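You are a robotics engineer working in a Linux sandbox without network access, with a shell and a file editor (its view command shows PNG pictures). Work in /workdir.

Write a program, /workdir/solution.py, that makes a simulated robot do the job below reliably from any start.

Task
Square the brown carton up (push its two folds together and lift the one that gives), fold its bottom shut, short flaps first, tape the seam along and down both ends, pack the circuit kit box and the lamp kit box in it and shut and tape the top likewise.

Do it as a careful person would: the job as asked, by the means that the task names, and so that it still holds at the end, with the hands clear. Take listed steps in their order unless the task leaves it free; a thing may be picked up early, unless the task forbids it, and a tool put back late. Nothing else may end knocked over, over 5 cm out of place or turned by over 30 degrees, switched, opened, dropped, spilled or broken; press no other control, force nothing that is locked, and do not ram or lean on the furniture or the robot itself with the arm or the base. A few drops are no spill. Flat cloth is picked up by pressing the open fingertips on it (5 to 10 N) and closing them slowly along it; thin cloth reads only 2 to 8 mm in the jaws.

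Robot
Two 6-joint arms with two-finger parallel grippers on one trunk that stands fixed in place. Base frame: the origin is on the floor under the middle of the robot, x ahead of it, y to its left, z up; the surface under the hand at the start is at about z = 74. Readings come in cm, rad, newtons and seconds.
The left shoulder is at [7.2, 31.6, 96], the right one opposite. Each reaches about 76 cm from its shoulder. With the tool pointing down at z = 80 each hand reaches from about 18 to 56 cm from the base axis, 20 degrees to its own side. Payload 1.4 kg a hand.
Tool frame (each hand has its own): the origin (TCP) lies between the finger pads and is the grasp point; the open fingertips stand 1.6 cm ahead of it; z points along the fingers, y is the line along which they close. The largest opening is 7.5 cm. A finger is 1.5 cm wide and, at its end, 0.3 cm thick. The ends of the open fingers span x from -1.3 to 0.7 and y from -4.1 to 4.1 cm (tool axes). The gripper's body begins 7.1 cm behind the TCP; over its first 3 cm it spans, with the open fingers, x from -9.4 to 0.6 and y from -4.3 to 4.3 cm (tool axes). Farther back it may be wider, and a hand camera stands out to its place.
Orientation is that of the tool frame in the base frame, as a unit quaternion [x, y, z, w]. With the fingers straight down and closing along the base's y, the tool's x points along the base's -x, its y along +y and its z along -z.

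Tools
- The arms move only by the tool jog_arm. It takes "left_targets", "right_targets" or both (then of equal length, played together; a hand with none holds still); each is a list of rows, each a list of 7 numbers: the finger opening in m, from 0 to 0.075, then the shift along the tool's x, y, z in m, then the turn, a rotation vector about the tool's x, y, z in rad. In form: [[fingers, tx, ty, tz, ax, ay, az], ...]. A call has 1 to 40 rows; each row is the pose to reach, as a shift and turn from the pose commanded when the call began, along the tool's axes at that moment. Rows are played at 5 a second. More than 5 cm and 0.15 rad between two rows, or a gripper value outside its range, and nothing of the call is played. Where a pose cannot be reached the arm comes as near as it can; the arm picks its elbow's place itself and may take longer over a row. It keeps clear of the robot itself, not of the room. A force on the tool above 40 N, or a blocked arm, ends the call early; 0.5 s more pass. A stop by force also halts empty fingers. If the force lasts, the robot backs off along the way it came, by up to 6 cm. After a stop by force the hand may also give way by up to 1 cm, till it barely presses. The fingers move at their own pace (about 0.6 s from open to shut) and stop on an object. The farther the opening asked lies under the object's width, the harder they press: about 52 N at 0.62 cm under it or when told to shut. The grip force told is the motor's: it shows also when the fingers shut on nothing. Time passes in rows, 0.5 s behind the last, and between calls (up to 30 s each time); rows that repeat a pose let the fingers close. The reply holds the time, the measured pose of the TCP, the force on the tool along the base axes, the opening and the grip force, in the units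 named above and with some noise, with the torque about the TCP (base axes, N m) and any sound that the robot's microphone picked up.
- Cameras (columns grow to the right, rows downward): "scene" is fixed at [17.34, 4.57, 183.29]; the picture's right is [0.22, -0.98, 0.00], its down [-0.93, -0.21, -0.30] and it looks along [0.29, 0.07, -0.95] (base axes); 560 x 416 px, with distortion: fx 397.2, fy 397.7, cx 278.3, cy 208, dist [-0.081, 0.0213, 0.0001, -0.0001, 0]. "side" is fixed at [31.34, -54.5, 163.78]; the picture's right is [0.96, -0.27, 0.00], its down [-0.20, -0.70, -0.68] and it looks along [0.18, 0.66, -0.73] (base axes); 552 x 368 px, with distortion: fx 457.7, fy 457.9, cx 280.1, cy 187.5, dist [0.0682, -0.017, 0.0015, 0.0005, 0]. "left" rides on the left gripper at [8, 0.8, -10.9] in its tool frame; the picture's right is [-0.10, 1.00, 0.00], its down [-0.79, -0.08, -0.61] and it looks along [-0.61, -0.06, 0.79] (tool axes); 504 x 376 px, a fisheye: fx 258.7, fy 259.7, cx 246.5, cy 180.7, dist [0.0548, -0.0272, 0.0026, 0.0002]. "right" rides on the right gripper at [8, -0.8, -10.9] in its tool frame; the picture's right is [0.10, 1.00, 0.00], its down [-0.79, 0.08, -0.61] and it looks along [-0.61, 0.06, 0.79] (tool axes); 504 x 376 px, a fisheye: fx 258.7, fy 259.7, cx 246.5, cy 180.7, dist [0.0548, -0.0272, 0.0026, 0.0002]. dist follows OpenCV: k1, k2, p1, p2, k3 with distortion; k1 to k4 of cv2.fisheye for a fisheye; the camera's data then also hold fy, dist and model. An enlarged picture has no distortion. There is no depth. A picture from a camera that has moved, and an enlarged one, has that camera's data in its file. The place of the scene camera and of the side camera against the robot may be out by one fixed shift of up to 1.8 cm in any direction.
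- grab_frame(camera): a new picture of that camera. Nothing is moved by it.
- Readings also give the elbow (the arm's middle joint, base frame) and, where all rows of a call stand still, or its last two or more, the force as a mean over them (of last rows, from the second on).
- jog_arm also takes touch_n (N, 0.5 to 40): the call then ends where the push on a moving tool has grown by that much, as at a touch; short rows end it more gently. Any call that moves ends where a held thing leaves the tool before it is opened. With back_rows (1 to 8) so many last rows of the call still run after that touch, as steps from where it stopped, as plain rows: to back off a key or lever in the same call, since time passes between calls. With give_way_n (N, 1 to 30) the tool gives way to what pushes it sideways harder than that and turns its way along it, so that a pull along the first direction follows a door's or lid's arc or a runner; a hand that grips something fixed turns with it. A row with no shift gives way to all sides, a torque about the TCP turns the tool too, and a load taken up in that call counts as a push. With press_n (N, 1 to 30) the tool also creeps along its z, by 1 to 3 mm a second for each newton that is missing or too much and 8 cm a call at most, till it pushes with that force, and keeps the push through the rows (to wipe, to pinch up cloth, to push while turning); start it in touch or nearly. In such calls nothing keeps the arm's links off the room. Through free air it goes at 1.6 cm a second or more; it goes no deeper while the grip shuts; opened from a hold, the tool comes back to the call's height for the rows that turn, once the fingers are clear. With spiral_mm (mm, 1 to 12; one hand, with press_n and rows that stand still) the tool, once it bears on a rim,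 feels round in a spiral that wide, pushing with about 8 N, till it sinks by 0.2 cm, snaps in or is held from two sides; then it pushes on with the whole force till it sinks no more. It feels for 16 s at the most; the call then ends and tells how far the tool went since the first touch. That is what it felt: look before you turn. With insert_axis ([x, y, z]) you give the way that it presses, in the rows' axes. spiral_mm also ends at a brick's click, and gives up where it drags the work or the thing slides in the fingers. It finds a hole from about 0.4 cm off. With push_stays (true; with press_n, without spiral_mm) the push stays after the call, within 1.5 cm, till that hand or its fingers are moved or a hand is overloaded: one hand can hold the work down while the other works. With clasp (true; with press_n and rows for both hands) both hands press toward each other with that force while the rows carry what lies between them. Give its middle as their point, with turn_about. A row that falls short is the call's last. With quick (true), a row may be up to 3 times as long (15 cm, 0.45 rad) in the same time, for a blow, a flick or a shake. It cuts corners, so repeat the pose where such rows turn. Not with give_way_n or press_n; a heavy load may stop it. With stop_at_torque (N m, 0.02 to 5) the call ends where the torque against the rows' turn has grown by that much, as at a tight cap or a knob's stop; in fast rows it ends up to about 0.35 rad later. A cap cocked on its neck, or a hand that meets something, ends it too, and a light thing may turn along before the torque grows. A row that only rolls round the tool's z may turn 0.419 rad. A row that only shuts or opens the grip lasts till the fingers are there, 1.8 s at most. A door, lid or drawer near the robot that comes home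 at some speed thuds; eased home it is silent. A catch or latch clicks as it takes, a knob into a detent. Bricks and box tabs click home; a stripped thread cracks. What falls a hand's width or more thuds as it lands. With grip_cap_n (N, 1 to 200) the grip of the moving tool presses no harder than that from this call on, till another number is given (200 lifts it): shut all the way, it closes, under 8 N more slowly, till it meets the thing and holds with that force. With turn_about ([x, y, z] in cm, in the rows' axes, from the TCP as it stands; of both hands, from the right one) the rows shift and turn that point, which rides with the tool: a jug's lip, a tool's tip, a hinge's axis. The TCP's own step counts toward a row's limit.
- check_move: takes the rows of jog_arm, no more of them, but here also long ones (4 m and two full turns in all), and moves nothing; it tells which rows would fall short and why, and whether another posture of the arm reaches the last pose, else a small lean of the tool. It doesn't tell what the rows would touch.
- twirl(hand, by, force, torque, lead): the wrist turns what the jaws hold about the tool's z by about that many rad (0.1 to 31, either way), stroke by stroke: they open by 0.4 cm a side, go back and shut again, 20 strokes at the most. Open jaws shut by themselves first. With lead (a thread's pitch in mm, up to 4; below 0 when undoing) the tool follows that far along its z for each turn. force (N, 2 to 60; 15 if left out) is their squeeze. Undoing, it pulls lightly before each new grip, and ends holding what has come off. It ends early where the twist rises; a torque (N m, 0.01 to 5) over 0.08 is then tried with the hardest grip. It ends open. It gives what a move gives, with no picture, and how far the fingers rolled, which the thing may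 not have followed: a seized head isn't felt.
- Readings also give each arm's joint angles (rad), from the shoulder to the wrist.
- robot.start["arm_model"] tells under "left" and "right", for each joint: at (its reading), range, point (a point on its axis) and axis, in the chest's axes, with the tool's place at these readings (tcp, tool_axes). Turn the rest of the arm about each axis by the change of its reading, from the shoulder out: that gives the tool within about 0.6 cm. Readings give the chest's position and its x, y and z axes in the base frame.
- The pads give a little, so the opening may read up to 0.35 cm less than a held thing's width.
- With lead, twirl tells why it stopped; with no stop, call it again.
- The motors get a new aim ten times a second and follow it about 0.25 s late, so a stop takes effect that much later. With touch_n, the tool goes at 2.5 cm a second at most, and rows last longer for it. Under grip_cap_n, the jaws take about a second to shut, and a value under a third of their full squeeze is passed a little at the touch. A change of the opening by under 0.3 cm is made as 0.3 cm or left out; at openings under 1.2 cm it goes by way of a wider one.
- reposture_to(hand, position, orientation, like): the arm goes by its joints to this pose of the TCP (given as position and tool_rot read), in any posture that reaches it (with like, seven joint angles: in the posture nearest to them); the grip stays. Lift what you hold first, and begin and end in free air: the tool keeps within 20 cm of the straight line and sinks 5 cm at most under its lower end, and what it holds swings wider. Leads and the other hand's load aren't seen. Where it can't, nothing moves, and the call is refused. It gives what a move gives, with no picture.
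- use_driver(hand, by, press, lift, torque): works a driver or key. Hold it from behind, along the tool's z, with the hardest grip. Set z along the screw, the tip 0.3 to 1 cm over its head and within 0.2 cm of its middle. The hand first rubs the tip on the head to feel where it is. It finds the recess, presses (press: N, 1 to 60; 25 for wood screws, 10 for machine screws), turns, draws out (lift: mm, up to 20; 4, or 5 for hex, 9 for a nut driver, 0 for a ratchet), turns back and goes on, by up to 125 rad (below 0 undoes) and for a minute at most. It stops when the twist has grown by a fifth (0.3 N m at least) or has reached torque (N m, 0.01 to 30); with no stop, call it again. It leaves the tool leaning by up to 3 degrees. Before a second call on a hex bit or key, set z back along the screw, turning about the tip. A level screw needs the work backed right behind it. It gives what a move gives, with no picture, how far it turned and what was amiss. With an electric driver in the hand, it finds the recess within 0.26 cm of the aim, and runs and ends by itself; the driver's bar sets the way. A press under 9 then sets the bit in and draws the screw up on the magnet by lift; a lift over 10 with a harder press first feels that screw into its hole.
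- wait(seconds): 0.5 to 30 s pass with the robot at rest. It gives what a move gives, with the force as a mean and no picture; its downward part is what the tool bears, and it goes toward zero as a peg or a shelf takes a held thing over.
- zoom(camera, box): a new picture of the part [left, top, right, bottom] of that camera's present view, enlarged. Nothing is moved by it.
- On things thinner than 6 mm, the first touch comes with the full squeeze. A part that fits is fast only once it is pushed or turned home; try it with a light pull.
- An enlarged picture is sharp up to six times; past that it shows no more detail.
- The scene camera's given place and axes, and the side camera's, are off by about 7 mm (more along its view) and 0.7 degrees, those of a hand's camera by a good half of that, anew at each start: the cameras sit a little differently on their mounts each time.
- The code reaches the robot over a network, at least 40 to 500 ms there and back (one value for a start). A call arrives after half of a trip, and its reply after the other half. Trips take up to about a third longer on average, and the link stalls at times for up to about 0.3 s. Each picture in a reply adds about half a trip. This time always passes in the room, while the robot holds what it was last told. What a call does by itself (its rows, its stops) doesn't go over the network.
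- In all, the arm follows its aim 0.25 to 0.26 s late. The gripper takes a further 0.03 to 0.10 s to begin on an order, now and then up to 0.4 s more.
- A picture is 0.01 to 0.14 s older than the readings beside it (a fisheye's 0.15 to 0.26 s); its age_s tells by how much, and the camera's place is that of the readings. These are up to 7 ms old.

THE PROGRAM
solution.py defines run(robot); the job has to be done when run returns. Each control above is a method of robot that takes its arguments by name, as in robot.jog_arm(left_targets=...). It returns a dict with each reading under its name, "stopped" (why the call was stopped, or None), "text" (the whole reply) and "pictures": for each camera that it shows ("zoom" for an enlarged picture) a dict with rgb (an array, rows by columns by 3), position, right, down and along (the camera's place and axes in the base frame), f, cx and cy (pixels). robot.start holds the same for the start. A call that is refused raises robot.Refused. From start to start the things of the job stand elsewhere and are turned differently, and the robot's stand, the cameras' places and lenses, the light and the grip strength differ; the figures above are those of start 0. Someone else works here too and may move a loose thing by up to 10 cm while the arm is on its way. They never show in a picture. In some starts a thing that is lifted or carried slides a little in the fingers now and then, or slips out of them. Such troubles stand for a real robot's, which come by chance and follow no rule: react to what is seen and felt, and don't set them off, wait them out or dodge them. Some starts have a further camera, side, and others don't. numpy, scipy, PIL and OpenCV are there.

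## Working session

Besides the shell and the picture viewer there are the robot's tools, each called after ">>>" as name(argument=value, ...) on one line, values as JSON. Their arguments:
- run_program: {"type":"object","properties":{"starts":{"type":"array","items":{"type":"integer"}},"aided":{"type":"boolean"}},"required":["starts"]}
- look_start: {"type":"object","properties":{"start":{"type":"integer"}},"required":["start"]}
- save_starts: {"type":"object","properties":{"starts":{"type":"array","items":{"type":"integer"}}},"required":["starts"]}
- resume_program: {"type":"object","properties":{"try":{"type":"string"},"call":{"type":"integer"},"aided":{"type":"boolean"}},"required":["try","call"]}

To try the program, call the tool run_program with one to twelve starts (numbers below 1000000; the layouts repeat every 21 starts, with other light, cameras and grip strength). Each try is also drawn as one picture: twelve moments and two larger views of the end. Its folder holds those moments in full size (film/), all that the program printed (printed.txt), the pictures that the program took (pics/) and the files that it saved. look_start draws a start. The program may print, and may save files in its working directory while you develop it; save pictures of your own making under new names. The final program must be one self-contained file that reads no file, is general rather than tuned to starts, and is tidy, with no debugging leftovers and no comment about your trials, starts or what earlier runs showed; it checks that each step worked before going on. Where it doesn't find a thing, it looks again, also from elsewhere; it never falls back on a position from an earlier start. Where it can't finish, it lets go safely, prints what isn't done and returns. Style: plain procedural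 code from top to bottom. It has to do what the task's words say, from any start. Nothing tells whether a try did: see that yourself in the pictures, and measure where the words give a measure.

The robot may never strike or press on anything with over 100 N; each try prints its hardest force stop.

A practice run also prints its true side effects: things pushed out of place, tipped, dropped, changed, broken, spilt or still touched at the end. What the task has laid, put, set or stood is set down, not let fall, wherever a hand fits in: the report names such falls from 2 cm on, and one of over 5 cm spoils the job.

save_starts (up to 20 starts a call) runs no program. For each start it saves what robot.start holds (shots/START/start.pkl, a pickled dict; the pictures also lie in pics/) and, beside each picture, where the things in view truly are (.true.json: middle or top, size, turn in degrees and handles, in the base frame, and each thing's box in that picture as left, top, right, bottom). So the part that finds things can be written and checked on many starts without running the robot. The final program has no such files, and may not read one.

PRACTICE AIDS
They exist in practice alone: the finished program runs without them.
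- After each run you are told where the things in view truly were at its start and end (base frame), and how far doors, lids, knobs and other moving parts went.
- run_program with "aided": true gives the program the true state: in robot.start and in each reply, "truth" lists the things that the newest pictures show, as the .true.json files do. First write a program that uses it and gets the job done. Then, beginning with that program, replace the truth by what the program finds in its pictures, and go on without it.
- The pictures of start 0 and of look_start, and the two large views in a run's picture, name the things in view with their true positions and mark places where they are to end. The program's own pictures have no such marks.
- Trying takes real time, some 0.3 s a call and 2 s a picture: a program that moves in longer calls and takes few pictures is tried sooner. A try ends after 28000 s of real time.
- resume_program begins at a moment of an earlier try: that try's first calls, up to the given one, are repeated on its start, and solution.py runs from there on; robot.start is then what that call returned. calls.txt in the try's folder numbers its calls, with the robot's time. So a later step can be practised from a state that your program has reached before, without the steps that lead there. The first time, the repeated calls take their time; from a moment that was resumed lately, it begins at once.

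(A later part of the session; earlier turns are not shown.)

```bash
cd /workdir && cat src/steps.py src/tape.py
```

```text
# ---------------------------------------------------------------- the job

def unmoved():
    """Look whether the carton and the things round it are still where they were."""
    before, aims = PLACE["carton"], [arm["aim"] for arm in ARM.values()]
    strayed = take_stock()
    find("carton")
    parked = any(arm["aim"] is not aim for arm, aim in zip(ARM.values(), aims))
    return not strayed and not parked and (np.abs(PLACE["carton"] - before) < [1, 1, 4]).all()


def square_up():
    flat, angle, heights = SHAPES["carton"], 0, itertools.cycle((0.9, 0.7, 1.1))
    for _ in range(12):
        if angle:
            C = placed(*PLACE["carton"], 7.65) @ inv(LYING)
            take_hold(C, angle)
        else:
            park(*HANDS)
            SHAPES["carton"] = flat
            take_stock()
            find("carton")
            place = squaring_place()
            make_room(place)
            if not unmoved() or np.abs(place - PLACE["carton"]).max() > 1 and not drag(place):
                continue
            C = find("carton")
            travel(left=backstop(C, -20, 3)[:2], right=cage(C, 20, 4, 10)[:2])
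            if not unmoved():
                continue
            C = placed(*PLACE["carton"])
            if not open_up(C, next(heights)):
                continue
        lean_over(C, angle, 4)
        PLACE["carton"], SHAPES["carton"] = place_of(C @ LYING), tube(90)
        park(*HANDS)
        angle = wall_angle()
        if angle > 85:
            return
        if not angle:
            PLACE["carton"] = place_of(C)
    raise Stuck("the carton did not open")


def fold_shut(farthest):
    take_stock()
    see_flaps(0, (0, 0))
    fold_short(farthest)
    pinch_corner(deck())
    expect(0.12 < ARM["right"]["gap"] < 0.8 or DRY, "the short flaps did not fold")
    take_stock(())
    swing_round(taping_place()[0] - [0, 0.5, 2])
    see_flaps(70, (27, 0))
    for _ in range(3):
        if fold_first():
            fold_second()
            if min(see_flaps(70, (46, 46))) > 25:
                return
        else:
            press_far_flap(farthest)
            see_flaps(70, (27, 0))
    raise Stuck("the long flaps did not fold")


def tape_shut():
    on_far_wall = False
    for _ in range(4):
        take_stock()
        line_up()
        hold_shut()
        see_flaps(90, (90, 90))
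        try:
            take_gun()
            on_far_wall |= tape()
            put_back("right", STATE["home"])
        except Dropped:
            STATE["dropped"] = True
            after_drop("right")
            move(left=raised("left", ARM["left"]["aim"], 8), step=1.5, fresh=True)
        if well_taped() and on_far_wall:
            return
    raise Stuck("the tape does not run all along the seam and down both ends")


def fill():
    take_stock()
    turn_over()
    see_flaps(0, (0, 0))
    park("left")
    take_stock()
    slide(packing_place())
    pack()
    slide(folding_place()[0])


def stand_clear():
    """Set down whatever is held, let go of the carton and take the hands away."""
    for hand, arm in ARM.items():
        with contextlib.suppress(Stuck, STATE["robot"].Refused):
            if arm.get("held"):
                move(**{hand: raised(hand, arm["aim"], 10)}, step=1, fresh=True)
                put_back(hand)
            elif arm["grip"] < 2:
                move(**{hand: (arm["aim"], 2)}, hold=2)
            park(hand)


def run(robot):
    steps = [("find the things", calibrate), ("square the carton up", square_up), ("stand it bottom up", stand_up),
             ("fold the bottom shut", lambda: fold_shut(135)), ("tape the bottom", tape_shut), ("pack the kit boxes", fill),
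             ("fold the top shut", lambda: fold_shut(118)), ("tape the top", tape_shut)]
    begin(robot)
    steps = steps[S.get("step", 0):] #D
    try:
        while steps:
            S["step"] = 8 - len(steps); print(f"==== [{S['n']}] {steps[0][0]}") #D
            steps[0][1]()
            steps.pop(0)
    except (Stuck, robot.Refused) as trouble:
        print(f"Stopped: {trouble}. Not done: {', '.join(name for name, _ in steps)}.")
        builtins.print(f"Stopped: {trouble}. Not done: {', '.join(name for name, _ in steps)}.") #D
        stand_clear()


# ---------------------------------------------------------------- taping

GUN = "tape gun"
GUN_PLANE = frame(2.9 * UP)
GUN_WEIGHT = 4.4
HANDLE = np.array([np.add(corner, 0.43 * unit(way)) for corner in itertools.product((-29.02, -19), (2.83, 4.37), (-1.27, 1.27))
                   for way in itertools.product((-1, 0, 1), repeat=3) if any(way)])


def gun_grasp(pitch):
    return frame([-19, 3.6, 0], tool(0, pitch))


def gun_at(W, s, h, lean):
    """The gun with its roller at a place by the seam and its handle leaning toward the robot."""
    return W @ frame([s, 0, h], rot("y", lean) @ [[0, -1, 0], [0, 0, 1], [-1, 0, 0]])


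def rolling(W, s, h, lean, along=0.0, up=0.0):
    return gun_at(W, s, h, lean) @ STATE["grasp"], None, W[:3, :3] @ [along, 0, up], inv(STATE["grasp"])[:3, 3]


def roller(W):
    return at(inv(W) @ ARM["right"]["pose"], inv(STATE["grasp"])[:3, 3])


def on_tape(W, h, press=0.0):
    """The left fingertips beside the far half of the seam."""
    return W @ tip([-4, -2, h], tool(121, 42, -90)), 0, -press * UP


def gun_ease(W, pitch, least=-np.inf):
    """How easily the right hand, holding the gun at that pitch, takes it up and follows the seam."""
    grasp, worst = gun_grasp(pitch), 12.0
    for s, h, lean, push in ((-13.4, -4.2, 17, 0), (13.4, 1.5, 52, 0), (13, -2.5, 54, 0), (12.5, -5, 50, -10), (-12.5, -4.2, 17, 11)):
        T = gun_at(W, s, h, lean) @ grasp
        worst = min(worst, margin("right", T))
        if worst > least:
            sent = chain("right", reading_for("right", T)[0] + lead("right", T, push * W[:3, 0], inv(grasp)[:3, 3]))[2]
            worst = min(worst, margin("right", sent) + 3, 5 * clear("right", sent, 2.2, [(BEAM[0], BEAM[1] + 2)]) + 1)
        if worst <= least:
            return worst
    return min(worst, ease("right", [placed(*PLACE[GUN], z) @ grasp for z in (2.9, 10)], 5, [], least) + 2)


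def taping_place():
    """Where the carton is best shut and taped: the seam has to lie at the right reach and slant for the right arm."""
    others = obstacles("carton")

    def score(option, least):
        W = deck(option[:3])
        worst = min(3 * room(rim(W @ frame([-2, 0, 0]), 9.2, 5)), standing_room(option[:3], others) + 2)
        if worst > least:
            worst = min(worst, gun_ease(W, option[3], least))
        if worst > least:
            worst = min(worst, 2 + ease("left", [on_wall(W, 0)[0], poke(W, -25)[0], poke(W, 88)[0], across(W, 7, 7)[0], across(W, 0, 5)[0], on_tape(W, 4)[0]], 3, others, least - 2))
        if worst > least:
            worst = min(worst, ease("right", [in_corner(W, 6, 0, 54, 0, 0.3)[0], astride(W, 0)[0], astride(W, 90)[0]], 3, others, least))
        return worst

    options = []
    for reach, bearing, slant, pitch in itertools.product(range(38, 47), range(4, 54, 4), range(-32, -7, 4), range(36, 73, 6)):
        x, y, _ = BASE["right"] + rot("z", bearing)[:, 0] * reach
        options.append((abs(bearing - 30) / 16 + abs(reach - 41) / 4 + abs(slant + 20) / 16 + abs(pitch - 56) / 30, (x, y, bearing + slant - 180, pitch)))
    option, worst = choose(options, score)
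    print("tape at", f1(option), "margin", round(worst, 1)) #D
    return np.array(option[:3]), worst


def gun_pitch():
    """The best pitch at which to hold the gun, and its ease."""
    return choose([(abs(pitch - 56) / 20, pitch) for pitch in range(33, 76, 3)], lambda pitch, least: gun_ease(deck(), pitch, least))


def hold_shut():
    """Bring the left fingertips down on both long flaps and press them flat."""
    W = deck()
    travel(left=across(W, 8, 7.5)[:2])
    move(left=across(W, 6, 7.5), hold=1, learn=["left"])
    move(left=[across(W, 3.8, 7.5), across(W, 2.2, 5.6, 8), across(W, 0.2, 4.8, 14)], step=0.8, hold=2)
    settle("left", rounds=1)
    show("held", "l") #D


def fit_handle(points, axes):
    """The shift and turn about the grasp point, along some of their six axes, that lay the handle's points on the red
    that the right hand's camera sees; none if nothing does."""
    if DRY: return np.zeros(6) #D
    picture, grasp = look("right"), STATE["grasp"]
    picture["eye"] = grasp @ picture["seat"] @ MOUNT["right"]
    red = likeness(picture, "red")[30:350:2, 300:900:2] > 0
    steps = np.diag([0.2, 0.2, 0.2, 0.02, 0.02, 0.02])[axes]

    def misfit(v):
        seen = project(picture, at(twist(v @ steps), points - grasp[:3, 3]) + grasp[:3, 3])
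        mask = cv2.fillConvexPoly(np.zeros(red.shape, np.uint8), cv2.convexHull((8 * (seen - [300, 30])).astype(np.int32)), 1, shift=4)
        return np.sum(mask != red) / max(red.sum(), 500) + 0.0004 * v[1:] @ v[1:]

    first = min(np.outer(np.arange(-12, 20), np.eye(len(axes))[0]), key=misfit)
    best = minimize(misfit, first, method="Nelder-Mead", options={"initial_simplex": first + np.eye(len(axes) + 1, len(axes)), "xatol": 0.05})
    print("  handle", f1(best.x @ steps * [1, 1, 1, 57.3, 57.3, 57.3]), round(best.fun, 2)) #D
    return best.x @ steps * (best.fun < 0.2)


def follow_gun():
    """Allow for the gun's having turned or slid between the pads; tell by how many degrees it has just turned."""
    slip, pivot = fit_handle(STATE["handle"], [4, 0, 5]) * [1, 0, 0, 0, 1, 0], frame(STATE["grasp"][:3, 3])
    STATE["grasp"] = pivot @ inv(twist(slip)) @ inv(pivot) @ STATE["grasp"]
    ARM["right"]["held"]["grasp"] = GUN_PLANE @ STATE["grasp"]
    return np.degrees(abs(slip[4]))


def take_gun():
    """Take the gun up and bring it beside the carton's far end; if it turns in the fingers on the way, take it anew."""
    for _ in range(6):
        find(GUN, ["right"])
        pitch, worst = gun_pitch()
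        print("gun pitch", pitch, "margin", round(worst, 1)) #D
        STATE["grasp"] = gun_grasp(pitch)
        if take("right", GUN, GUN_PLANE @ STATE["grasp"], 5, 2.2, 200):
            if not STATE.pop("dropped", False):
                STATE["home"] = PLACE[GUN]
            STATE["handle"] = HANDLE + fit_handle(HANDLE, [2, 0, 1])[:3]
            ARM["right"]["load"] = (GUN_WEIGHT, at(inv(STATE["grasp"]), [-11.5, 4.5, 0]))
            move(right=raised("right", ARM["right"]["aim"], 12), step=1.5, hold=1, fresh=True)
            move(right=swing("right", ARM["right"]["aim"], aside("right", rolling(deck(), -14.5, 3, 30)[0], -18)), hold=1)
            if follow_gun() < 5:
                return
            put_back("right", STATE["home"])
    raise Stuck("the tape gun could not be taken up")


def roll_to(*way, learn=("right",)):
    return move(right=rolling(deck(), *way), step=0.5, turn=0.05, hold=1, learn=learn)


def track():
    """Follow the carton, which may slide a little under the hands, and the gun, which may slide in the fingers."""
    place = locate([look_at("carton")], SHAPES["carton"], PLACE["carton"])
    print("  track", None if place is None else f1(place - PLACE["carton"])) #D
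    if place is not None:
        PLACE["carton"] = place
    if (ARM["right"].get("held") or {}).get("name") == GUN:
        follow_gun()


def reach_past(*way):
    """Draw the roller on, against the pull of the tape, until it has come as far along the seam as it should."""
    for _ in range(4):
        roll_to(*way)
        track()
        if roller(deck())[0] > way[0] - 0.5:
            break


def stick(s, h, lean, up):
    """Press the roller on a wall, harder and harder, until the tape is heard to take; gives the push that did it."""
    heard = len(STATE["heard"])
    for push in -np.sign(s) * np.array([4, 7, 9, 11, 13]):
        roll_to(s, h, lean, push, up)
        glook(f"press {push}") #D
        if "rip" in STATE["heard"][heard:]:
            break
    return np.sign(push) * np.clip(abs(push) + 2, 10, 13)


def tape():
    """Lay one strip up the far wall, along the seam and down the near wall, and cut it; tell whether the tape was heard
    to run on the far wall, which no camera sees."""
    W = deck()
    R = W[:3, :3]
    move(right=swing("right", ARM["right"]["aim"], rolling(W, -14.5, 3, 30)[0], 3) + [rolling(W, -14.5, -2, 22)], hold=1)
    follow_gun()
    move(left=(ARM["left"]["aim"], None, -33 * UP), right=rolling(W, -13.6, -4, 17), step=0.5, hold=1, learn=["right"])
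    settle("right", rounds=2, within=0.3)
    glook("ready"); show("", "l") #D
    heard = len(STATE["heard"])
    push = stick(-12.4, -4, 17, 0)
    for h, lean in ((-2.8, 18), (-1.6, 20), (-0.4, 23)):
        roll_to(-12.4, h, lean, push, 2, learn=())
        glook("up") #D
    track()
    roll_to(-12.4, 3, 25, learn=())
    glook("high") #D
    on_far_wall = STATE["heard"][heard:].count("rip") >= 2
    reach_past(-10.2, 2.6, 27)
    glook("over") #D
    roll_to(-9.8, 1.2, 28, 0, -10, learn=())
    glook("land") #D
    roll_to(-8, 1.2, 28, 0, -10)
    glook("press", "side") #D
    move(left=[shifted("left", R @ [2, -2, 3]), shifted("left", R @ [3, -14, 8])], fresh=True)
    move(left=swing("left", ARM["left"]["aim"], frame(R @ [3, -16, 8]) @ on_tape(deck(), 0)[0], 3))
    for s, lean in ((-3, 36), (2, 42), (7, 45)):
        track()
        roll_to(s, 1.2, lean, 0, -10)
        glook("top") #D
    track()
    move(left=[on_tape(deck(), 4), on_tape(deck(), 1)], hold=1)
    move(left=on_tape(deck(), 0, 24), step=0.6, hold=1, learn=["left"])
    track()
    glook("held"); show("", "l") #D
    roll_to(10.3, 1.2, 48, 0, -8)
    glook("edge") #D
    reach_past(13.2, 1.2, 52)
    glook("corner") #D
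    roll_to(13, -1, 54)
    roll_to(12.9, -2.5, 54)
    glook("corner") #D
    push = stick(12.4, -2.5, 54, -1)
    for h, lean in ((-3.8, 53), (-5, 50)):
        roll_to(12.4, h, lean, push, -2)
        glook("down") #D
    heard = len(STATE["heard"])
    for lean in (45, 40, 35, 30):
        roll_to(12.4, -5, lean, -8)
        glook("tilt") #D
        if "snap" in STATE["heard"][heard:]:
            break
    follow_gun()
    W = deck()
    above = rolling(W, 12, 5, 46)[0]
    move(right=[rolling(W, 14, -4, 42), rolling(W, 13.5, 2, 46), above], step=1, fresh=True)
    move(right=swing("right", above, aside("right", above, -25), 3))
    move(left=[shifted("left", 4 * UP), shifted("left", R @ [0, -14, 8])], fresh=True)
    return on_far_wall or DRY


def tape_seen(picture, line):
    """For each point of a line in the seam's plane, whether it is more orange there than the card to either side."""
    if DRY: return [1] #D

    def colours(offsets):
        points = at(deck(), [[(s, y, h) for y in offsets] for s, h in line])
        return cv2.remap(picture["chroma"], project(picture, points).astype(np.float32), None, cv2.INTER_LINEAR)

    card = np.median(colours(np.r_[-6:-4.4:0.25, 4.5:6.1:0.25]), axis=1)
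    more = np.array([np.mean(colours(side * np.linspace(0.4, 1, 7)), axis=1) - card for side in (-1, 1)])
    print("  tape r", f1(more[..., 0].min(0), 2), "b", f1((-more[..., 1]).min(0), 2)) #D
    return ((more[..., 0] > 0.045) | (more[..., 1] < -0.18)).all(0)


def well_taped():
    """Look at the seam, and with the left hand at the near wall; tell whether the tape runs all along and down them."""
    park(*HANDS)
    see_flaps(90, (90, 90), (46, 46))
    if np.mean(tape_seen(look_at("carton"), [(s, 0) for s in np.linspace(-10, 10, 11)])) < 0.8:
        return False
    set_carton(STATE["top"], 90, 90, 90)
    for view in (frame([16, -7, 3], tool(140, 40, -60)), frame([18, -4, 5], tool(150, 48, -50))):
        travel(left=(raised("left", deck() @ view, 1), 0))
        seen = np.mean(tape_seen(look("left"), [(11.2, h) for h in (-1, -1.6, -2.2, -2.8, -3.4)])) > 0.7
        if seen:
            break
    park("left")
    return seen
```

```bash
cd /workdir && cat src/motion.py src/kits.py
```

```text
# ---------------------------------------------------------------- moving

STATE = {}
NO_PUSH = (np.zeros(3), np.array([0.0, 0.0, 1.6]))


class Stuck(Exception):
    """A step could not be done."""


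class Dropped(Stuck):
    """A thing has left the hand that carried it."""


def note(reply):
    """Keep the readings of a reply."""
    STATE["heard"] = STATE.get("heard", "") + str(reply.get("heard") or "")
    for hand, arm in ARM.items():
        if hand + "_position" in reply:
            arm["read"] = frame(reply[hand + "_position"], Rotation.from_quat(reply[hand + "_tool_rot"]).as_matrix())
            arm["q"] = joints(hand, arm["read"])[0]
            arm["pose"] = true_pose(hand, arm["q"])
            arm["force"] = np.array(reply[hand + "_force"])
            arm["gap"] = reply[hand + "_finger_gap"]
            arm["posture"] = list(reply[hand + "_joint angles"])
    return reply


def call(name, **arguments):
    return note(getattr(STATE["robot"], name)(**arguments))


def adopt(hand, sent):
    """Take a pose, as the controller reads it, for the commanded one."""
    ARM[hand].update(sent=sent, aim=true_pose(hand, joints(hand, sent)[0]), trim=np.zeros(6), lead=np.zeros(6), push=NO_PUSH)


def resync(hand):
    """Give the controller the last pose again as an absolute one, so that what it was told is known exactly."""
    arm = ARM[hand]
    print("resync", hand, f1(miss(hand))) #D
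    try:
        call("reposture_to", hand=hand, position=arm["sent"][:3, 3].tolist(), like=arm["posture"],
             orientation=Rotation.from_matrix(arm["sent"][:3, :3]).as_quat().tolist())
        arm["lost"] = False
    except STATE["robot"].Refused as why:
        print("refused", why) #D
        adopt(hand, arm["read"])


def lead(hand, T, force, spot):
    """How far each soft joint has to be told beyond its place to bear its load and to exert a force with a spot of the tool;
    never so far that the controller takes the arm for blocked."""
    P, A, _ = chain(hand, joints(hand, T)[0])
    weight, centre = ARM[hand]["load"]
    bend = (torques(P, A, force, at(T, spot)) + torques(P, A, weight * UP, at(T, centre))) / STIFF
    return bend / max(1, np.abs(bend).max() / 0.305)


def lag(hand):
    """How far each joint is from where the aim needs it, leaving out the direction in which the tool pushes."""
    arm = ARM[hand]
    force, spot = arm["push"]
    along = force / max(np.linalg.norm(force), 1e-9)
    short = along * (along @ (at(arm["pose"], spot) - at(arm["aim"], spot)))
    return reading_for(hand, frame(short) @ arm["aim"])[0] - arm["q"]


def move(left=None, right=None, step=3.0, turn=0.12, hold=0, fresh=False, learn=(), **options):
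    """Move one hand or both through waypoints; tell why the move was stopped, if it was.

    A waypoint is a pose, (pose, opening), (pose, opening, force) or (pose, opening, force, spot of the tool that exerts
    it); an opening of None stays as it is. The hands reach their n-th waypoints together. The hands named in learn add
    their present lag to a trim of their joints, which lasts until a move is fresh.
    """
    ways = {hand: way if isinstance(way, list) else [way] for hand, way in zip(HANDS, (left, right)) if way is not None}
    count = max(map(len, ways.values()))
    knots = {}
    for hand, way in ways.items():
        arm = ARM[hand]
        trim = np.clip(arm["trim"] + lag(hand), -0.2, 0.2) if hand in learn else arm["trim"]
        knots[hand] = [{key: arm[key] for key in ("aim", "grip", "lead", "trim")}]
        for i, point in enumerate(way + way[-1:] * (count - len(way))):
            point = point if isinstance(point, tuple) else (point,)
            pose, grip, force, spot = point + (None, *NO_PUSH)[len(point) - 1:]
            knots[hand].append({"aim": pose, "grip": knots[hand][-1]["grip"] if grip is None else grip, "push": (force, spot),
                                "lead": lead(hand, pose, force, spot), "trim": trim * (1 - fresh * (i + 1) / count)})
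    path = {hand: [] for hand in knots}
    for i in range(count):
        parts = 1
        for a, b in (k[i:i + 2] for k in knots.values()):
            far, angle = apart(a["aim"], b["aim"])
            more = np.abs(a["lead"] + a["trim"] - b["lead"] - b["trim"]) @ [50, 50, 40, 25, 18, 5]
            parts = max(parts, int(np.ceil((far + more / 3) / step)), int(np.ceil((angle + more / 25) / turn)))
        for hand, k in knots.items():
            for s in np.arange(1, parts + 1) / parts:
                row = {key: k[i][key] + s * (k[i + 1][key] - k[i][key]) for key in ("grip", "lead", "trim")}
                row.update(aim=blend(k[i]["aim"], k[i + 1]["aim"], s), push=k[i + 1]["push"])
                row["sent"] = chain(hand, np.clip(reading_for(hand, row["aim"])[0] + row["lead"] + row["trim"], LOW, HIGH))[2]
                path[hand].append(row)
    for rows in path.values():
        rows += rows[-1:] * hold
    return play(path, options)


def check_loads(stopped):
    for hand, arm in ARM.items():
        if arm.get("held") and (arm["gap"] < 1 or f"({hand} hand): the held thing left" in stopped):
            name = arm["held"]["name"]
            arm.update(held=None, load=(0.0, np.zeros(3)))
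            raise Dropped(f"the {name} slipped out of the fingers")


def short_rows(path):
    """The same path, with more rows wherever a step is too long for the controller."""
    fine, last = {hand: [] for hand in path}, {hand: ARM[hand] for hand in path}
    for rows in (dict(zip(path, rows)) for rows in zip(*path.values())):
        parts = 1 + int(np.max([np.divide(apart(last[hand]["sent"], row["sent"]), (4.9, 0.148)) for hand, row in rows.items()]))
        for hand, row in rows.items():
            fine[hand] += [{**row, "sent": blend(last[hand]["sent"], row["sent"], s / parts)} for s in range(1, parts + 1)]
        last = rows
    return fine


def play(path, options):
    """Send the rows of a path, in as many calls as it takes."""
    while any(path.values()):
        path = short_rows(path)
        done, targets = min(40, *map(len, path.values())), {}
        for hand, rows in path.items():
            steps = [(row["grip"], inv(ARM[hand]["sent"]) @ row["sent"]) for row in rows[:done]]
            targets[hand + "_targets"] = [[float(np.clip(grip, 0, 7.5)) / 100, *(D[:3, 3] / 100).tolist(), *turn_of(D).tolist()] for grip, D in steps]
        reply = call("jog_arm", **targets, **options)
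        stopped = reply["stopped"] or ""
        if stopped:
            found = re.search(r"row (\d+)", stopped)
            done = min(int(found.group(1)) if found else 1, done)
        for hand, rows in path.items():
            arm = ARM[hand]
            if stopped:
                adopt(hand, arm["read"])
                arm["grip"] = rows[done - 1]["grip"]
                resync(hand)
            else:
                arm.update(rows[done - 1])
                if f"{hand} hand out of reach" in reply["text"]:
                    print(f"[{S['n']}] SHORT", hand, f1(miss(hand)), re.search(hand + " hand out of reach.*", reply["text"]).group(0)[55:200]) #D
                    arm["lost"] = True
                    if apart(arm["sent"], arm["read"])[0] > 4:
                        adopt(hand, arm["read"])
        check_loads(stopped)
        if stopped and "held thing left" not in stopped:
            return stopped
        path = {hand: rows[done:] for hand, rows in path.items()}
    return None


def miss(hand):
    """How far the tool is from its aim."""
    return ARM[hand]["pose"][:3, 3] - ARM[hand]["aim"][:3, 3]


def settle(*hands, rounds=3, within=0.15):
    """Trim the joints until the tools are at their aims."""
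    for _ in range(rounds):
        ways = {}
        for hand in hands:
            arm = ARM[hand]
            if np.dot(apart(arm["pose"], true_pose(hand, arm["q"] + lag(hand))), [1, 6]) > within:
                ways[hand] = (arm["aim"], None, *arm["push"])
        if not ways or move(**ways, step=1.0, hold=1, learn=hands):
            break


def shifted(hand, by):
    return frame(by) @ ARM[hand]["aim"]



# ---------------------------------------------------------------- kit boxes

KITS = ("circuit kit box", "lamp kit box")


def expect(condition, trouble):
    if not condition:
        raise Stuck(trouble)


def confirm(name, hand):
    """Look at a thing from a hand that hovers over it; tell whether it is still where it was."""
    pictures = (look_at(name), look(hand))
    for loose in (1, 5):
        seen = [locate([picture], SHAPES[name], PLACE[name], loose) for picture in pictures]
        print("  confirm", name, *(None if place is None else f1(place - PLACE[name], 2) for place in seen)) #D
        seen = [place for place in seen if place is not None]
        if seen:
            if (np.abs(seen - PLACE[name]) > [2, 2, 10]).any():
                break
            PLACE[name] = seen[-1] if loose == 1 else PLACE[name]
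            return True
    return False


def take(hand, name, grasp, opening, width, squeeze):
    """Close a hand on a thing that lies on the table; tell whether it is held."""
    STATE.update(busy=name, width=width) #D
    travel(**{hand: (raised(hand, placed(*PLACE[name]) @ grasp, 7), opening)})
    if not confirm(name, hand):
        return False
    T = placed(*PLACE[name]) @ grasp
    move(**{hand: raised(hand, T, 5.5)}, step=1, hold=1, learn=[hand])
    stopped = move(**{hand: T}, step=0.8, hold=1, touch_n=22)
    if not stopped:
        settle(hand, rounds=1, within=0.3)
        move(**{hand: (T, 0)}, hold=6, grip_cap_n=squeeze)
        show("gripped", [hand]) #D
        if abs(ARM[hand]["gap"] - width) < 0.6:
            ARM[hand]["held"] = {"name": name, "grasp": grasp, "opening": opening}
            return True
        move(**{hand: (T, opening)}, hold=3)
    move(**{hand: raised(hand, T, 7)}, step=1.5, fresh=True, grip_cap_n=200)
    return False


def let_go(hand, opening, rise=7):
    T = ARM[hand]["aim"]
    ARM[hand].update(load=(0.0, np.zeros(3)), held=None)
    move(**{hand: T})
    move(**{hand: (T, opening)}, hold=3)
    move(**{hand: raised(hand, T, rise)}, step=1.5, fresh=True, grip_cap_n=200)
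    STATE.update(busy=None, width=0) #D


def put_back(hand, place=None):
    """Set down what a hand holds at a place, or else where it was taken from."""
    held = ARM[hand]["held"]
    place = PLACE[held["name"]] if place is None else place
    P = placed(*place) @ held["grasp"]
    move(**{hand: swing(hand, ARM[hand]["aim"], raised(hand, P, 14)) + [frame(2.5 * UP) @ P]}, hold=1, fresh=True)
    settle(hand, rounds=2)
    move(**{hand: frame(-0.2 * UP) @ P}, step=0.5, hold=1)
    let_go(hand, held["opening"], 12)
    PLACE[held["name"]] = place


def after_drop(hand):
    """Take a hand that has lost its load up and away, without closing it on anything."""
    print("DROPPED", S["n"], f1(ARM[hand]["pose"][:3, 3])) #D
    move(**{hand: (raised(hand, ARM[hand]["aim"], 8), 6)}, step=1.5, fresh=True, grip_cap_n=200)
    STATE.update(busy=None, width=0) #D
    park(hand)


def kit_grasp(flip, pitch, along):
    return frame([0, 0, 0], rot("z", flip)) @ frame([along, 0, 3.9 + max(0, 38 - pitch) / 8], tool(0, pitch))


def take_kit(hand, name, grasp):
    """Grip a kit box, gently enough not to crush it; tell whether it is held."""
    if take(hand, name, grasp, 7.3, 4.7, 30):
        ARM[hand]["load"] = (2.0, inv(grasp)[:3, 3])
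    return bool(ARM[hand].get("held"))


def kit_rim(T):
    return rim(T @ frame(3 * UP), 8, 2.4)


def in_work_area(place):
    """How deep a kit box at a place lies in the part of the table where the standing carton is moved about."""
    return max(0, -distance(kit_rim(placed(*place)), [(placed(42, -4, 0), np.array([19, 25, 50]))]))


def kit_way(name, place, hand, grasp):
    """A kit box's straight way to a place, and the least height at which it and the hand pass over everything."""
    way = [placed(*(PLACE[name] + s * (place - PLACE[name]))) for s in np.linspace(0, 1, 9)]
    others = obstacles(name)
    for height in (2.5, 8.5, 20):
        over = [frame(height * UP) @ T for T in way]
        if min(distance(rim(T, 8, 2.4), others) for T in over) > 1.2 and min(clear(hand, T @ grasp, 5, others) for T in over[1:-1]) > 1:
            break
    return way, height


def relay(name, hand, unfit):
    """The best grasp and new place by which one hand can set a kit box down elsewhere, and how good they are."""
    A, others = placed(*PLACE[name]), obstacles(name)
    grasps = [((90 - pitch) / 15 + abs(along) / 2, kit_grasp(flip, pitch, along))
              for flip in (0, 180) for pitch in (85, 70, 55, 45, 35, 28) for along in (0, -3, -5.5, -7)]
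    grasp, easy = choose(grasps, lambda g, least: ease(hand, [A @ g, frame(3 * UP) @ A @ g], 7.5, others, least))
    if easy < 0:
        return -np.inf, hand, grasp, None

    def score(place, least):
        B, least = placed(*place), max(least, -150)
        fits = min(5 * room(kit_rim(B)), 4 * distance(kit_rim(B), others) - 4)
        if fits > max(least, 0):
            fits = min(fits, ease(hand, [B @ grasp], 7.5, others, max(least, 0)))
        if fits <= max(least, 0):
            return -np.inf
        fits -= unfit(place)
        return fits - (kit_way(name, place, hand, grasp)[1] / 5) ** 2 if fits > least else fits

    turned = place_of(A @ frame([0, 0, 0], grasp[:3, :3] @ TOOL0.T))[2]
    options = []
    for x, y in itertools.product(range(30, 72, 3), range(-60, 62, 3)):
        outward = np.degrees(np.arctan2(y - BASE[hand][1], x - BASE[hand][0]))
        for turn in ((outward + off - turned + 180) % 360 - 180 for off in (0, -25, 25, -50, 50)):
            options.append((np.hypot(*(A[:2, 3] - [x, y])) / 8 + abs(turn) / 90, np.array([x, y, PLACE[name][2] + turn])))
    place, fits = choose(options, score)
    return fits + min(easy, 6), hand, grasp, place


def shift_kit(name, unfit):
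    """Carry a kit box low over the table, to the place that unfit(place) finds least fault with."""
    find(name)
    fits, hand, grasp, place = max((relay(name, hand, unfit) for hand in HANDS), key=lambda plan: plan[0])
    expect(place is not None, f"the {name} cannot be moved")
    print("shift", name, hand, f1(PLACE[name]), "->", f1(place), "margin", round(fits), "h", kit_way(name, place, hand, grasp)[1], "p", round(np.degrees(np.arcsin(-grasp[2, 2])))) #D
    if take_kit(hand, name, grasp):
        way, height = kit_way(name, place, hand, grasp)
        try:
            move(**{hand: [raised(hand, T @ grasp, height) for T in way] + [raised(hand, way[-1] @ grasp, 1.2)]}, step=2, hold=1, fresh=True)
            show("carried", [hand]) #D
            move(**{hand: raised(hand, way[-1] @ grasp, -0.1)}, step=0.5, hold=1, learn=[hand])
            let_go(hand, 7.3)
            PLACE[name] = place
        except Dropped:
            after_drop(hand)
    park(hand)
    find(name)
```

```bash
cd /workdir && cat src/sight.py
```

```text
# ---------------------------------------------------------------- seeing

MOUNT = {camera: np.eye(4) for camera in ("left", "right", "scene")}
TINT = {}
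GREEN = np.array([-0.21, -0.145])
COLOUR = {"card": (0.22, -0.33), "yellow": (0.1, -0.9), "purple": (0.4, 0.33), "red": (0.8, -0.1), "orange": (0.35, -0.85)}
WIDE = np.array([[400.0, 0, 560], [0, 400, 340], [0, 0, 1]])
GRID = np.mgrid[15:105:0.5, -75:75:0.5].transpose(1, 2, 0)
PARK = (24, 48, 99, 0, 85, 0)
VIEWS = [(30, 28, 103, -35, 20, -100), (45, 12, 95, -100, 20, -100), (45, 18, 90, -95, 58, 0), (55, 30, 90, 20, 40, -70),
         (27, 17, 90, 15, 60, 25), (48, 15, 95, -5, 20, 100), (45, 12, 90, -40, 20, 100), (25, 20, 90, -10, 80, 90)]
LOOKOUTS = [(33, 42, 103, 10, 72, 0), (36, 28, 103, -20, 72, 0), (33, 18, 103, -45, 72, 0)]


def block(low, high):
    """The six faces of a cuboid."""
    cube = [np.roll([s, a, b], k) for k in range(3) for s in (-1, 1) for a, b in ((-1, -1), (-1, 1), (1, 1), (1, -1))]
    return (np.add(low, high) + np.reshape(cube, (6, 4, 3)) * np.subtract(high, low)) / 2


def drum(x, y, radius, low, high):
    """The faces of an upright cylinder."""
    half = radius * np.tan(np.pi / 16)
    return np.vstack([at(frame([x, y, 0], rot("z", a)), block([-radius, -half, low], [radius, half, high])) for a in np.arange(0, 180, 22.5)])


KIT = block([-7.95, -2.35, 0], [7.95, 2.35, 6.45])
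SHAPES = {
    "carton": {"card": np.vstack([block([-18.4, -12.7, 0], [3.5, 12.7, 0.35]), block([3.5, -12.45, 0.3], [18.4, 12.45, 0.7]),
                                       block([-18.4, -12.45, 0.35], [-3.5, 12.45, 0.8]), block([-3.5, -12.7, 0.9], [18.4, 12.7, 1.25])])},
    "circuit kit box": {"purple": KIT},
    "lamp kit box": {"yellow": KIT},
    "tape gun": {"orange": drum(-10.7, 6.2, 5.3, 0.6, 5.4), "red": block([-29.5, 2.6, 1.4], [-16.8, 4.6, 4.5])},
}
PLACE = {}


def placed(x, y, yaw, z=0.0):
    return frame([x, y, TABLE + z], rot("z", yaw))


def place_of(T):
    return np.array([T[0, 3], T[1, 3], np.degrees(np.arctan2(T[1, 0], T[0, 0]))])


def moved(shape, place):
    return [(colour, at(placed(*place), faces)) for colour, faces in shape.items()]


def mirrored(hand, x, y, z, heading, down, roll):
    """A pose that is written for the left hand, for either hand."""
    side = 1 if hand == "left" else -1
    return frame([x, side * y, z], tool(side * heading, down, side * roll))


def lens(shot):
    return np.array([[shot["f"], 0, shot["cx"]], [0, shot.get("fy", shot["f"]), shot["cy"]], [0, 0, 1]])


def given_pose(shot):
    return frame(shot["position"], Rotation.from_matrix(np.column_stack([shot["right"], shot["down"], shot["along"]])).as_matrix())


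def eye(picture):
    """Where the camera of a picture truly stood."""
    camera = picture["camera"]
    carrier = true_pose(camera, picture["q"]) if camera in HANDS else np.eye(4)
    return carrier @ picture["seat"] @ MOUNT[camera]


def project(picture, points):
    p = at(inv(picture["eye"]), points) @ picture["lens"].T
    return np.clip(p[..., :2] / np.maximum(p[..., 2:], 1e-3), -1e4, 1e4)


def look(camera="scene", centre=None, reach=25.0):
    """A new picture without distortion: of a hand's camera, of the whole scene, or of the scene round a point."""
    if camera in HANDS:
        shot = call("grab_frame", camera=camera)["pictures"][camera]
        rgb = cv2.fisheye.undistortImage(shot["rgb"], lens(shot), np.array(shot["dist"], float), Knew=WIDE, new_size=(1120, 700))
        picture = {"rgb": rgb, "lens": WIDE, "seat": inv(ARM[camera]["read"]) @ given_pose(shot), "q": ARM[camera]["q"]}
    else:
        whole = STATE["scene"]
        box = size = np.array([0, 0, *whole["size"]])
        if centre is not None:
            middle = project({"eye": given_pose(whole), "lens": lens(whole)}, centre)
            half = whole["f"] * reach / np.linalg.norm(np.subtract(centre, whole["position"]))
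            middle = np.clip(middle, half / 2, size[2:] - half / 2)
            box = np.clip(np.r_[middle - half, middle + half], 0, np.tile(size[2:], 2))
        shot = call("zoom", camera=camera, box=[int(b) for b in box])["pictures"]["zoom"]
        picture = {"rgb": shot["rgb"], "lens": lens(shot), "seat": given_pose(shot)}
    logs = np.log(cv2.GaussianBlur(picture["rgb"].astype(np.float32), (0, 0), 1.0) + 4)
    picture.update(camera=camera, chroma=logs[..., ::2] - logs[..., 1:2])
    picture["eye"] = eye(picture)
    return picture


def learn_tints(pictures):
    """Each camera's colour cast, from how it shows the green table."""
    for camera in {p["camera"] for p in pictures}:
        colours = np.vstack([p["chroma"][::4, ::4][p["rgb"][::4, ::4, 1] > 45] for p in pictures if p["camera"] == camera])
        TINT[camera] = np.median(colours[colours[:, 0] < np.percentile(colours[:, 0], 8) + 0.06], axis=0) - GREEN


def likeness(picture, colour):
    """+1 where a picture shows a colour, -1 where it shows the table, 0 elsewhere."""
    if colour not in picture:
        axis = np.array(COLOUR[colour]) - GREEN
        x = picture["chroma"] - TINT[picture["camera"]] - GREEN
        along, beside = x @ (axis / (axis @ axis)), x @ unit([axis[1], -axis[0]])
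        near = (np.abs(beside) < 0.11 + 0.12 * np.clip(along, 0, 2) * np.linalg.norm(axis)) & (along < 2) & (picture["rgb"].max(2) > 12)
        picture[colour] = (np.clip(2 * along - 1, -1, 1) * near).astype(np.float32)
    return picture[colour]


def sample(picture, colour, points):
    """The likeness to a colour that a picture shows at a two-dimensional array of points."""
    return cv2.remap(likeness(picture, colour), project(picture, points).astype(np.float32), None, cv2.INTER_LINEAR)


def top_view(picture, colour, height):
    return sample(picture, colour, np.dstack([GRID, np.full(GRID.shape[:2], TABLE + height)]))


def search(pictures, shape, yaws):
    """The place on the table where the footprint of a shape suits the pictures best."""
    views = {colour: sum(top_view(p, colour, 0.7 * faces[..., 2].max()) for p in pictures) for colour, faces in shape.items()}
    best = (-np.inf,)
    for yaw in yaws:
        score = 0
        for colour, faces in moved(shape, (0, 0, yaw)):
            inside = np.zeros((129, 129), np.float32)
            for quad in faces:
                cv2.fillConvexPoly(inside, np.rint(2 * quad[:, 1::-1] + 64).astype(np.int32), 1)
            ring = cv2.dilate(inside, np.ones((9, 9))) - inside
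            score = score + cv2.filter2D(views[colour], -1, inside / inside.sum() - 0.5 * ring / ring.sum(), borderType=cv2.BORDER_CONSTANT)
        best = max(best, (score.max(), *GRID.reshape(-1, 2)[score.argmax()], yaw))
    return np.array(best[1:])


def dots(faces):
    """Points along the sides of faces."""
    s = np.linspace(0.05, 0.95, 10)[:, None, None, None]
    return (faces * (1 - s) + np.roll(faces, -1, axis=1) * s).reshape(-1, 3)


def outline(picture, colour, faces, reach):
    """The dots of some faces that are seen on their outline, the outward normals there, how far out the outline is seen
    (in pixels) and how many dots nothing else hides."""
    corners, points = project(picture, faces), project(picture, dots(faces))
    size = np.array(picture["rgb"].shape[1::-1])
    ahead = (at(inv(picture["eye"]), faces)[..., 2] > 3).all(1)
    mask = np.zeros(size[::-1], np.float32)
    for quad in corners[ahead]:
        cv2.fillConvexPoly(mask, (16 * quad).astype(np.int32), 1, shift=4)
    side = np.roll(corners, -1, axis=1) - corners
    normal = side[..., ::-1] * [1, -1] / (np.linalg.norm(side, axis=2, keepdims=True) + 1e-9)
    normal *= np.sign((normal * (corners - corners.mean(1, keepdims=True))).sum(2, keepdims=True)) * ahead[:, None, None]
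    normal = np.tile(normal.reshape(-1, 2), (10, 1))

    def profile(image, index, steps):
        xy = (points[index, None] + normal[index, None] * steps[:, None]).astype(np.float32)
        return cv2.remap(image, xy, None, cv2.INTER_LINEAR) if len(index) else xy[..., 0]

    index = np.flatnonzero(((points > 2) & (points < size - 3)).all(1) & normal.any(1))
    index = index[profile(mask, index, np.array([1.5, 5.0])).max(1) < 0.3]
    index = index[np.unique((points[index] // 7) @ [1, 1000], return_index=True)[1]]
    sums = np.pad(profile(likeness(picture, colour), index, np.arange(-reach - 5, reach + 5) + 0.5).cumsum(1), ((0, 0), (1, 0)))
    inner, outer = sums[:, 5:-5] - sums[:, :-10], sums[:, 10:] - sums[:, 5:-5]
    best = (inner - outer - 0.02 * np.abs(np.arange(-reach, reach + 1))).argmax(1)
    plain = (np.abs(sums[:, reach + 4] - sums[:, reach]) > 2.2) & (np.abs(sums[:, reach + 10] - sums[:, reach + 6]) > 2.2)
    inner, outer = inner[np.arange(len(best)), best], outer[np.arange(len(best)), best]
    seen = (inner > 1.8) & (outer < -1.8)
    return index[seen], normal[index[seen]], (best - reach + (inner + outer) / 2)[seen], np.sum(seen | plain)


def fit(pictures, model, guess, spread, reaches=(40, 25, 15, 8, 5)):
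    """Fit the numbers of a model, which gives colours and faces, to the outlines in some pictures.

    Gives the numbers, their uncertainties and the share of the outlines that is seen where the model has it.
    """
    values, spread = np.array(guess, float), np.array(spread, float)

    def across(values, found):
        points = [dots(faces) for _, faces in model(values)]
        return np.concatenate([(project(p, P[f[0]]) * f[1]).sum(1) for (p, P), f in zip(itertools.product(pictures, points), found)])

    for reach in reaches:
        found = [outline(p, *part, reach) for p, part in itertools.product(pictures, model(values))]
        off, now = np.concatenate([f[2] for f in found]), across(values, found)
        J = 100 * np.array([across(values + d, found) - now for d in np.diag(spread / 100)]).T
        change = np.zeros(len(values))
        for _ in range(5):
            weighted = J.T * 0.15 / ((reach / 5) ** 2 + (off - J @ change) ** 2)
            doubt = np.linalg.inv(weighted @ J + np.eye(len(values)))
            change = doubt @ (weighted @ off - (values - guess) / spread)
        values += change * spread
    model(values)
    return values, np.sqrt(np.diag(doubt)) * spread, np.sum(np.abs(off - J @ change) < 2.5) / max(1, sum(f[3] for f in found))


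def locate(pictures, shape, guess, loose=1.0):
    """The place of a shape near a guess, or None if the pictures do not bear it out."""
    place, doubt, share = fit(pictures, lambda v: moved(shape, v), guess, [5, 5, 15])
    if os.environ.get("V") or share < .65: print("  locate", list(shape), f1(doubt, 2), round(share, 2)) #D
    return place if share > 0.5 and (doubt / loose < [0.25, 0.25, 1.3]).all() else None


def survey(picture):
    """Map how far each place on the table is from its edge, or from anything on it but the things of the job."""
    free = (top_view(picture, "card", 0) < -0.3).astype(np.uint8)
    taken, lens_at = np.zeros_like(free), picture["eye"][:3, 3]
    for name, place in PLACE.items():
        points = np.vstack([faces for _, faces in moved(SHAPES[name], place)]).reshape(-1, 3) - lens_at
        shadow = lens_at + points * (TABLE - lens_at[2]) / points[:, 2:]
        cv2.fillConvexPoly(taken, cv2.convexHull(np.rint(2 * (shadow[:, :2] - GRID[0, 0])[:, ::-1]).astype(np.int32)), 1)
    table = cv2.fillConvexPoly(np.zeros_like(free), cv2.convexHull(cv2.findNonZero(cv2.erode(free, np.ones((5, 5))))), 1)
    free = cv2.medianBlur(free | cv2.dilate(taken, np.ones((5, 5))) & cv2.dilate(table, np.ones((5, 5))), 5)
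    STATE["room"] = (cv2.distanceTransform(free, cv2.DIST_L2, 5) - cv2.distanceTransform(1 - free, cv2.DIST_L2, 5)) / 2


def rim(T, x, y):
    """Points all over a level rectangle with these half sizes."""
    return at(T, np.mgrid[-x:x:9j, -y:y:5j, 0:1].reshape(3, -1).T)


def room(points):
    """How far the outermost of some points is inside the free part of the table."""
    index = np.clip(np.rint(2 * (points[:, :2] - GRID[0, 0])).astype(int), 0, np.array(GRID.shape[:2]) - 1)
    return STATE["room"][index[:, 0], index[:, 1]].min()


def set_errors(errors, pictures):
    """Put errors into the model: per arm those of its joints, stand and camera, then the scene camera's and the table's height."""
    for hand, e in zip(HANDS, errors[:36].reshape(2, 3, 6)):
        ARM[hand].update(zero=e[0].copy(), stand=frame(BASE[hand] + errors[42] * UP) @ twist(e[1]) @ frame(-BASE[hand]))
        MOUNT[hand] = twist(e[2])
    MOUNT["scene"] = twist(errors[36:42])
    for picture in pictures:
        picture["eye"] = eye(picture)


def adjust(pictures, names):
    """Fit the errors of the arms and cameras, and the places of some things, to the pictures."""
    def model(values):
        set_errors(values[:43], pictures)
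        return [part for name, place in zip(names, values[43:].reshape(-1, 3)) for part in moved(SHAPES[name], place)]

    arm = [0.045] * 6 + [0.5, 0.5, 0.3, 0.007, 0.007, 0.002] + [0.3] * 3 + [0.008] * 3
    spread = arm * 2 + [1.3] * 3 + [0.014] * 3 + [0.7] + [4, 4, 8] * len(names)
    values, _, share = fit(pictures, model, np.r_[np.zeros(43), np.ravel([PLACE[name] for name in names])], spread, (80, 50, 30, 20, 12, 8, 5, 4))
    PLACE.update(zip(names, values[43:].reshape(-1, 3)))
    return share


# ---------------------------------------------------------------- getting about

def bounds(name, place=None):
    """The pose and half sizes of the box round a thing."""
    points = np.vstack(list(SHAPES[name].values())).reshape(-1, 3)
    low, high = points.min(0), points.max(0)
    return placed(*(PLACE[name] if place is None else place)) @ frame((low + high) / 2), (high - low) / 2


def look_at(name, place=None):
    box, half = bounds(name, place)
    return look("scene", box[:3, 3], np.linalg.norm(half) + 7)


def boxes_of(name):
    if name != "tape gun":
        return [bounds(name)]
    parts = (([-10.7, 6.2], [4.9, 4.9]), ([-22, 3.6], [7.5, 1.2]), ([-4, 1.5], [5.5, 3]))
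    return [(placed(*PLACE[name]) @ frame([*middle, 2.9]), np.array([*half, 2.9])) for middle, half in parts]


def obstacles(*but):
    return [box for name in PLACE if name not in but for box in boxes_of(name)]


def distance(points, boxes):
    """How far the nearest of some points is from the nearest of some boxes."""
    return min([np.inf] + [gap_to(np.c_[points, np.zeros(len(points))], *box).min() for box in boxes])


def raised(hand, T, by):
    """A pose lifted by that much, or as near to it as the arm gets."""
    return true_pose(hand, np.clip(reading_for(hand, frame(by * UP) @ T)[0], LOW + 0.1, HIGH - 0.1)) if by else T


def travel(left=None, right=None, but=()):
    """Bring hands to (pose, opening) through free air, over whatever stands in the way."""
    ways = {}
    for hand, goal in zip(HANDS, (left, right)):
        if goal is not None:
            (B, opening), A, routes = goal, ARM[hand]["aim"], []
            for up, down in sorted(itertools.product((0, 4, 9, 15), repeat=2), key=sum):
                route = [raised(hand, A, up)] + swing(hand, raised(hand, A, up), raised(hand, B, down), 8)
                routes.append((min(clear(hand, T, max(opening, ARM[hand]["grip"]), obstacles(*but)) for T in route), route))
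                if routes[-1][0] > 2.5:
                    break
            route = max(routes, key=lambda r: r[0])[1]
            ways[hand] = [route[0]] + [(T, opening) for T in route[1:] + [B]]
    move(**ways, step=4.2, turn=0.125, hold=1, fresh=True)


def park(*hands):
    travel(**{hand: (mirrored(hand, *PARK), 0) for hand in hands})
    for hand in hands:
        if ARM[hand].get("lost") or np.linalg.norm(miss(hand)) > 2.5:
            resync(hand)


def find(name, hands=HANDS):
    """Look for a thing: where it was, then all over the table, then with the given hands out of the way and through their cameras."""
    shape, yaws = SHAPES[name], np.arange(-180, 180 if name == "tape gun" else 0, 6)
    last = PLACE.get(name)
    for stage in range(4 if hands else 2):
        if stage == 0 and last is not None:
            place = locate([look_at(name)], shape, last)
        else:
            pictures = []
            if stage == 3:
                for view in LOOKOUTS:
                    travel(**{hand: (mirrored(hand, *view), 0) for hand in hands})
                    pictures += [look(hand) for hand in hands]
            if stage >= 2:
                park(*hands)
            guess = search(pictures + [look()], shape, yaws)
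            place = locate(pictures + [look_at(name, guess)], shape, guess)
        if place is not None:
            if name != "tape gun":
                place[2] += 180 * np.round(((-90 if last is None else last[2]) - place[2]) / 180)
            PLACE[name] = place
            return placed(*place)
    raise Stuck(f"the {name} is not to be seen")


def take_stock(hands=HANDS):
    """Find again each loose thing whose colour shows beside its place; tell whether one has been moved."""
    if DRY: return False #D
    picture, before = look(), dict(PLACE)
    for name in sorted(PLACE.keys() - {"carton"}):
        colour, faces = next(iter(SHAPES[name].items()))
        points = np.dstack([GRID, np.full(GRID.shape[:2], TABLE + faces[..., 2].max())])
        shown = cv2.erode((sample(picture, colour, points) > 0.3).astype(np.uint8), np.ones((2, 2)))
        own = at(inv(placed(*PLACE[name])), points[shown > 0])
        beside = np.maximum(faces.min((0, 1)) - own, own - faces.max((0, 1)))[:, :2].max(1)
        if np.sum((beside > 3) & (beside < 13)) > 20:
            print(f"[{S['n']}] strayed", name, np.sum((beside > 3) & (beside < 13))) #D
            with contextlib.suppress(Stuck):
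                find(name, hands)
    return any((np.abs(PLACE[name] - place) > [1.5, 1.5, 8]).any() for name, place in before.items())


def calibrate():
    """Find the things, and the errors of the arms and cameras, by looking at the things from many sides."""
    names = ["carton", "circuit kit box", "lamp kit box"]
    park(*HANDS)
    for _ in range(3):
        pictures = [look()]
        learn_tints(pictures)
        for name in names:
            pictures.append(look("scene", find(name)[:3, 3], 26 if name == "carton" else 16))
        for views in zip(VIEWS, VIEWS[::-1]):
            move(**{hand: swing(hand, ARM[hand]["aim"], mirrored(hand, *view), 6) for hand, view in zip(HANDS, views)}, step=4.5, turn=0.14, hold=2)
            pictures += [look(hand) for hand in HANDS]
        park(*HANDS)
        before = [PLACE[name] for name in names]
        if max(np.abs(at(find(name), [8, 0, 0]) - at(placed(*place), [8, 0, 0])).max() for name, place in zip(names, before)) > 0.6:
            continue
        learn_tints(pictures)
        share = adjust(pictures, names)
        for hand, arm in ARM.items():
            arm.update(pose=true_pose(hand, arm["q"]), aim=true_pose(hand, joints(hand, arm["sent"])[0]))
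        if share > 0.5:
            gun = locate(pictures, SHAPES["tape gun"], search(pictures, SHAPES["tape gun"], range(-180, 180, 6)))
            PLACE["tape gun"] = gun if gun is not None else place_of(find("tape gun"))
            survey(pictures[0])
            return
    raise Stuck("the cameras do not agree on where the things are")


def begin(robot):
    whole = robot.start["pictures"]["scene"]
    STATE.update(robot=robot, packed=[], scene={**whole, "rgb": None, "size": whole["rgb"].shape[1::-1]})
    note(robot.start)
    for hand in HANDS:
        adopt(hand, ARM[hand]["read"])
        ARM[hand]["grip"] = ARM[hand]["gap"]
```

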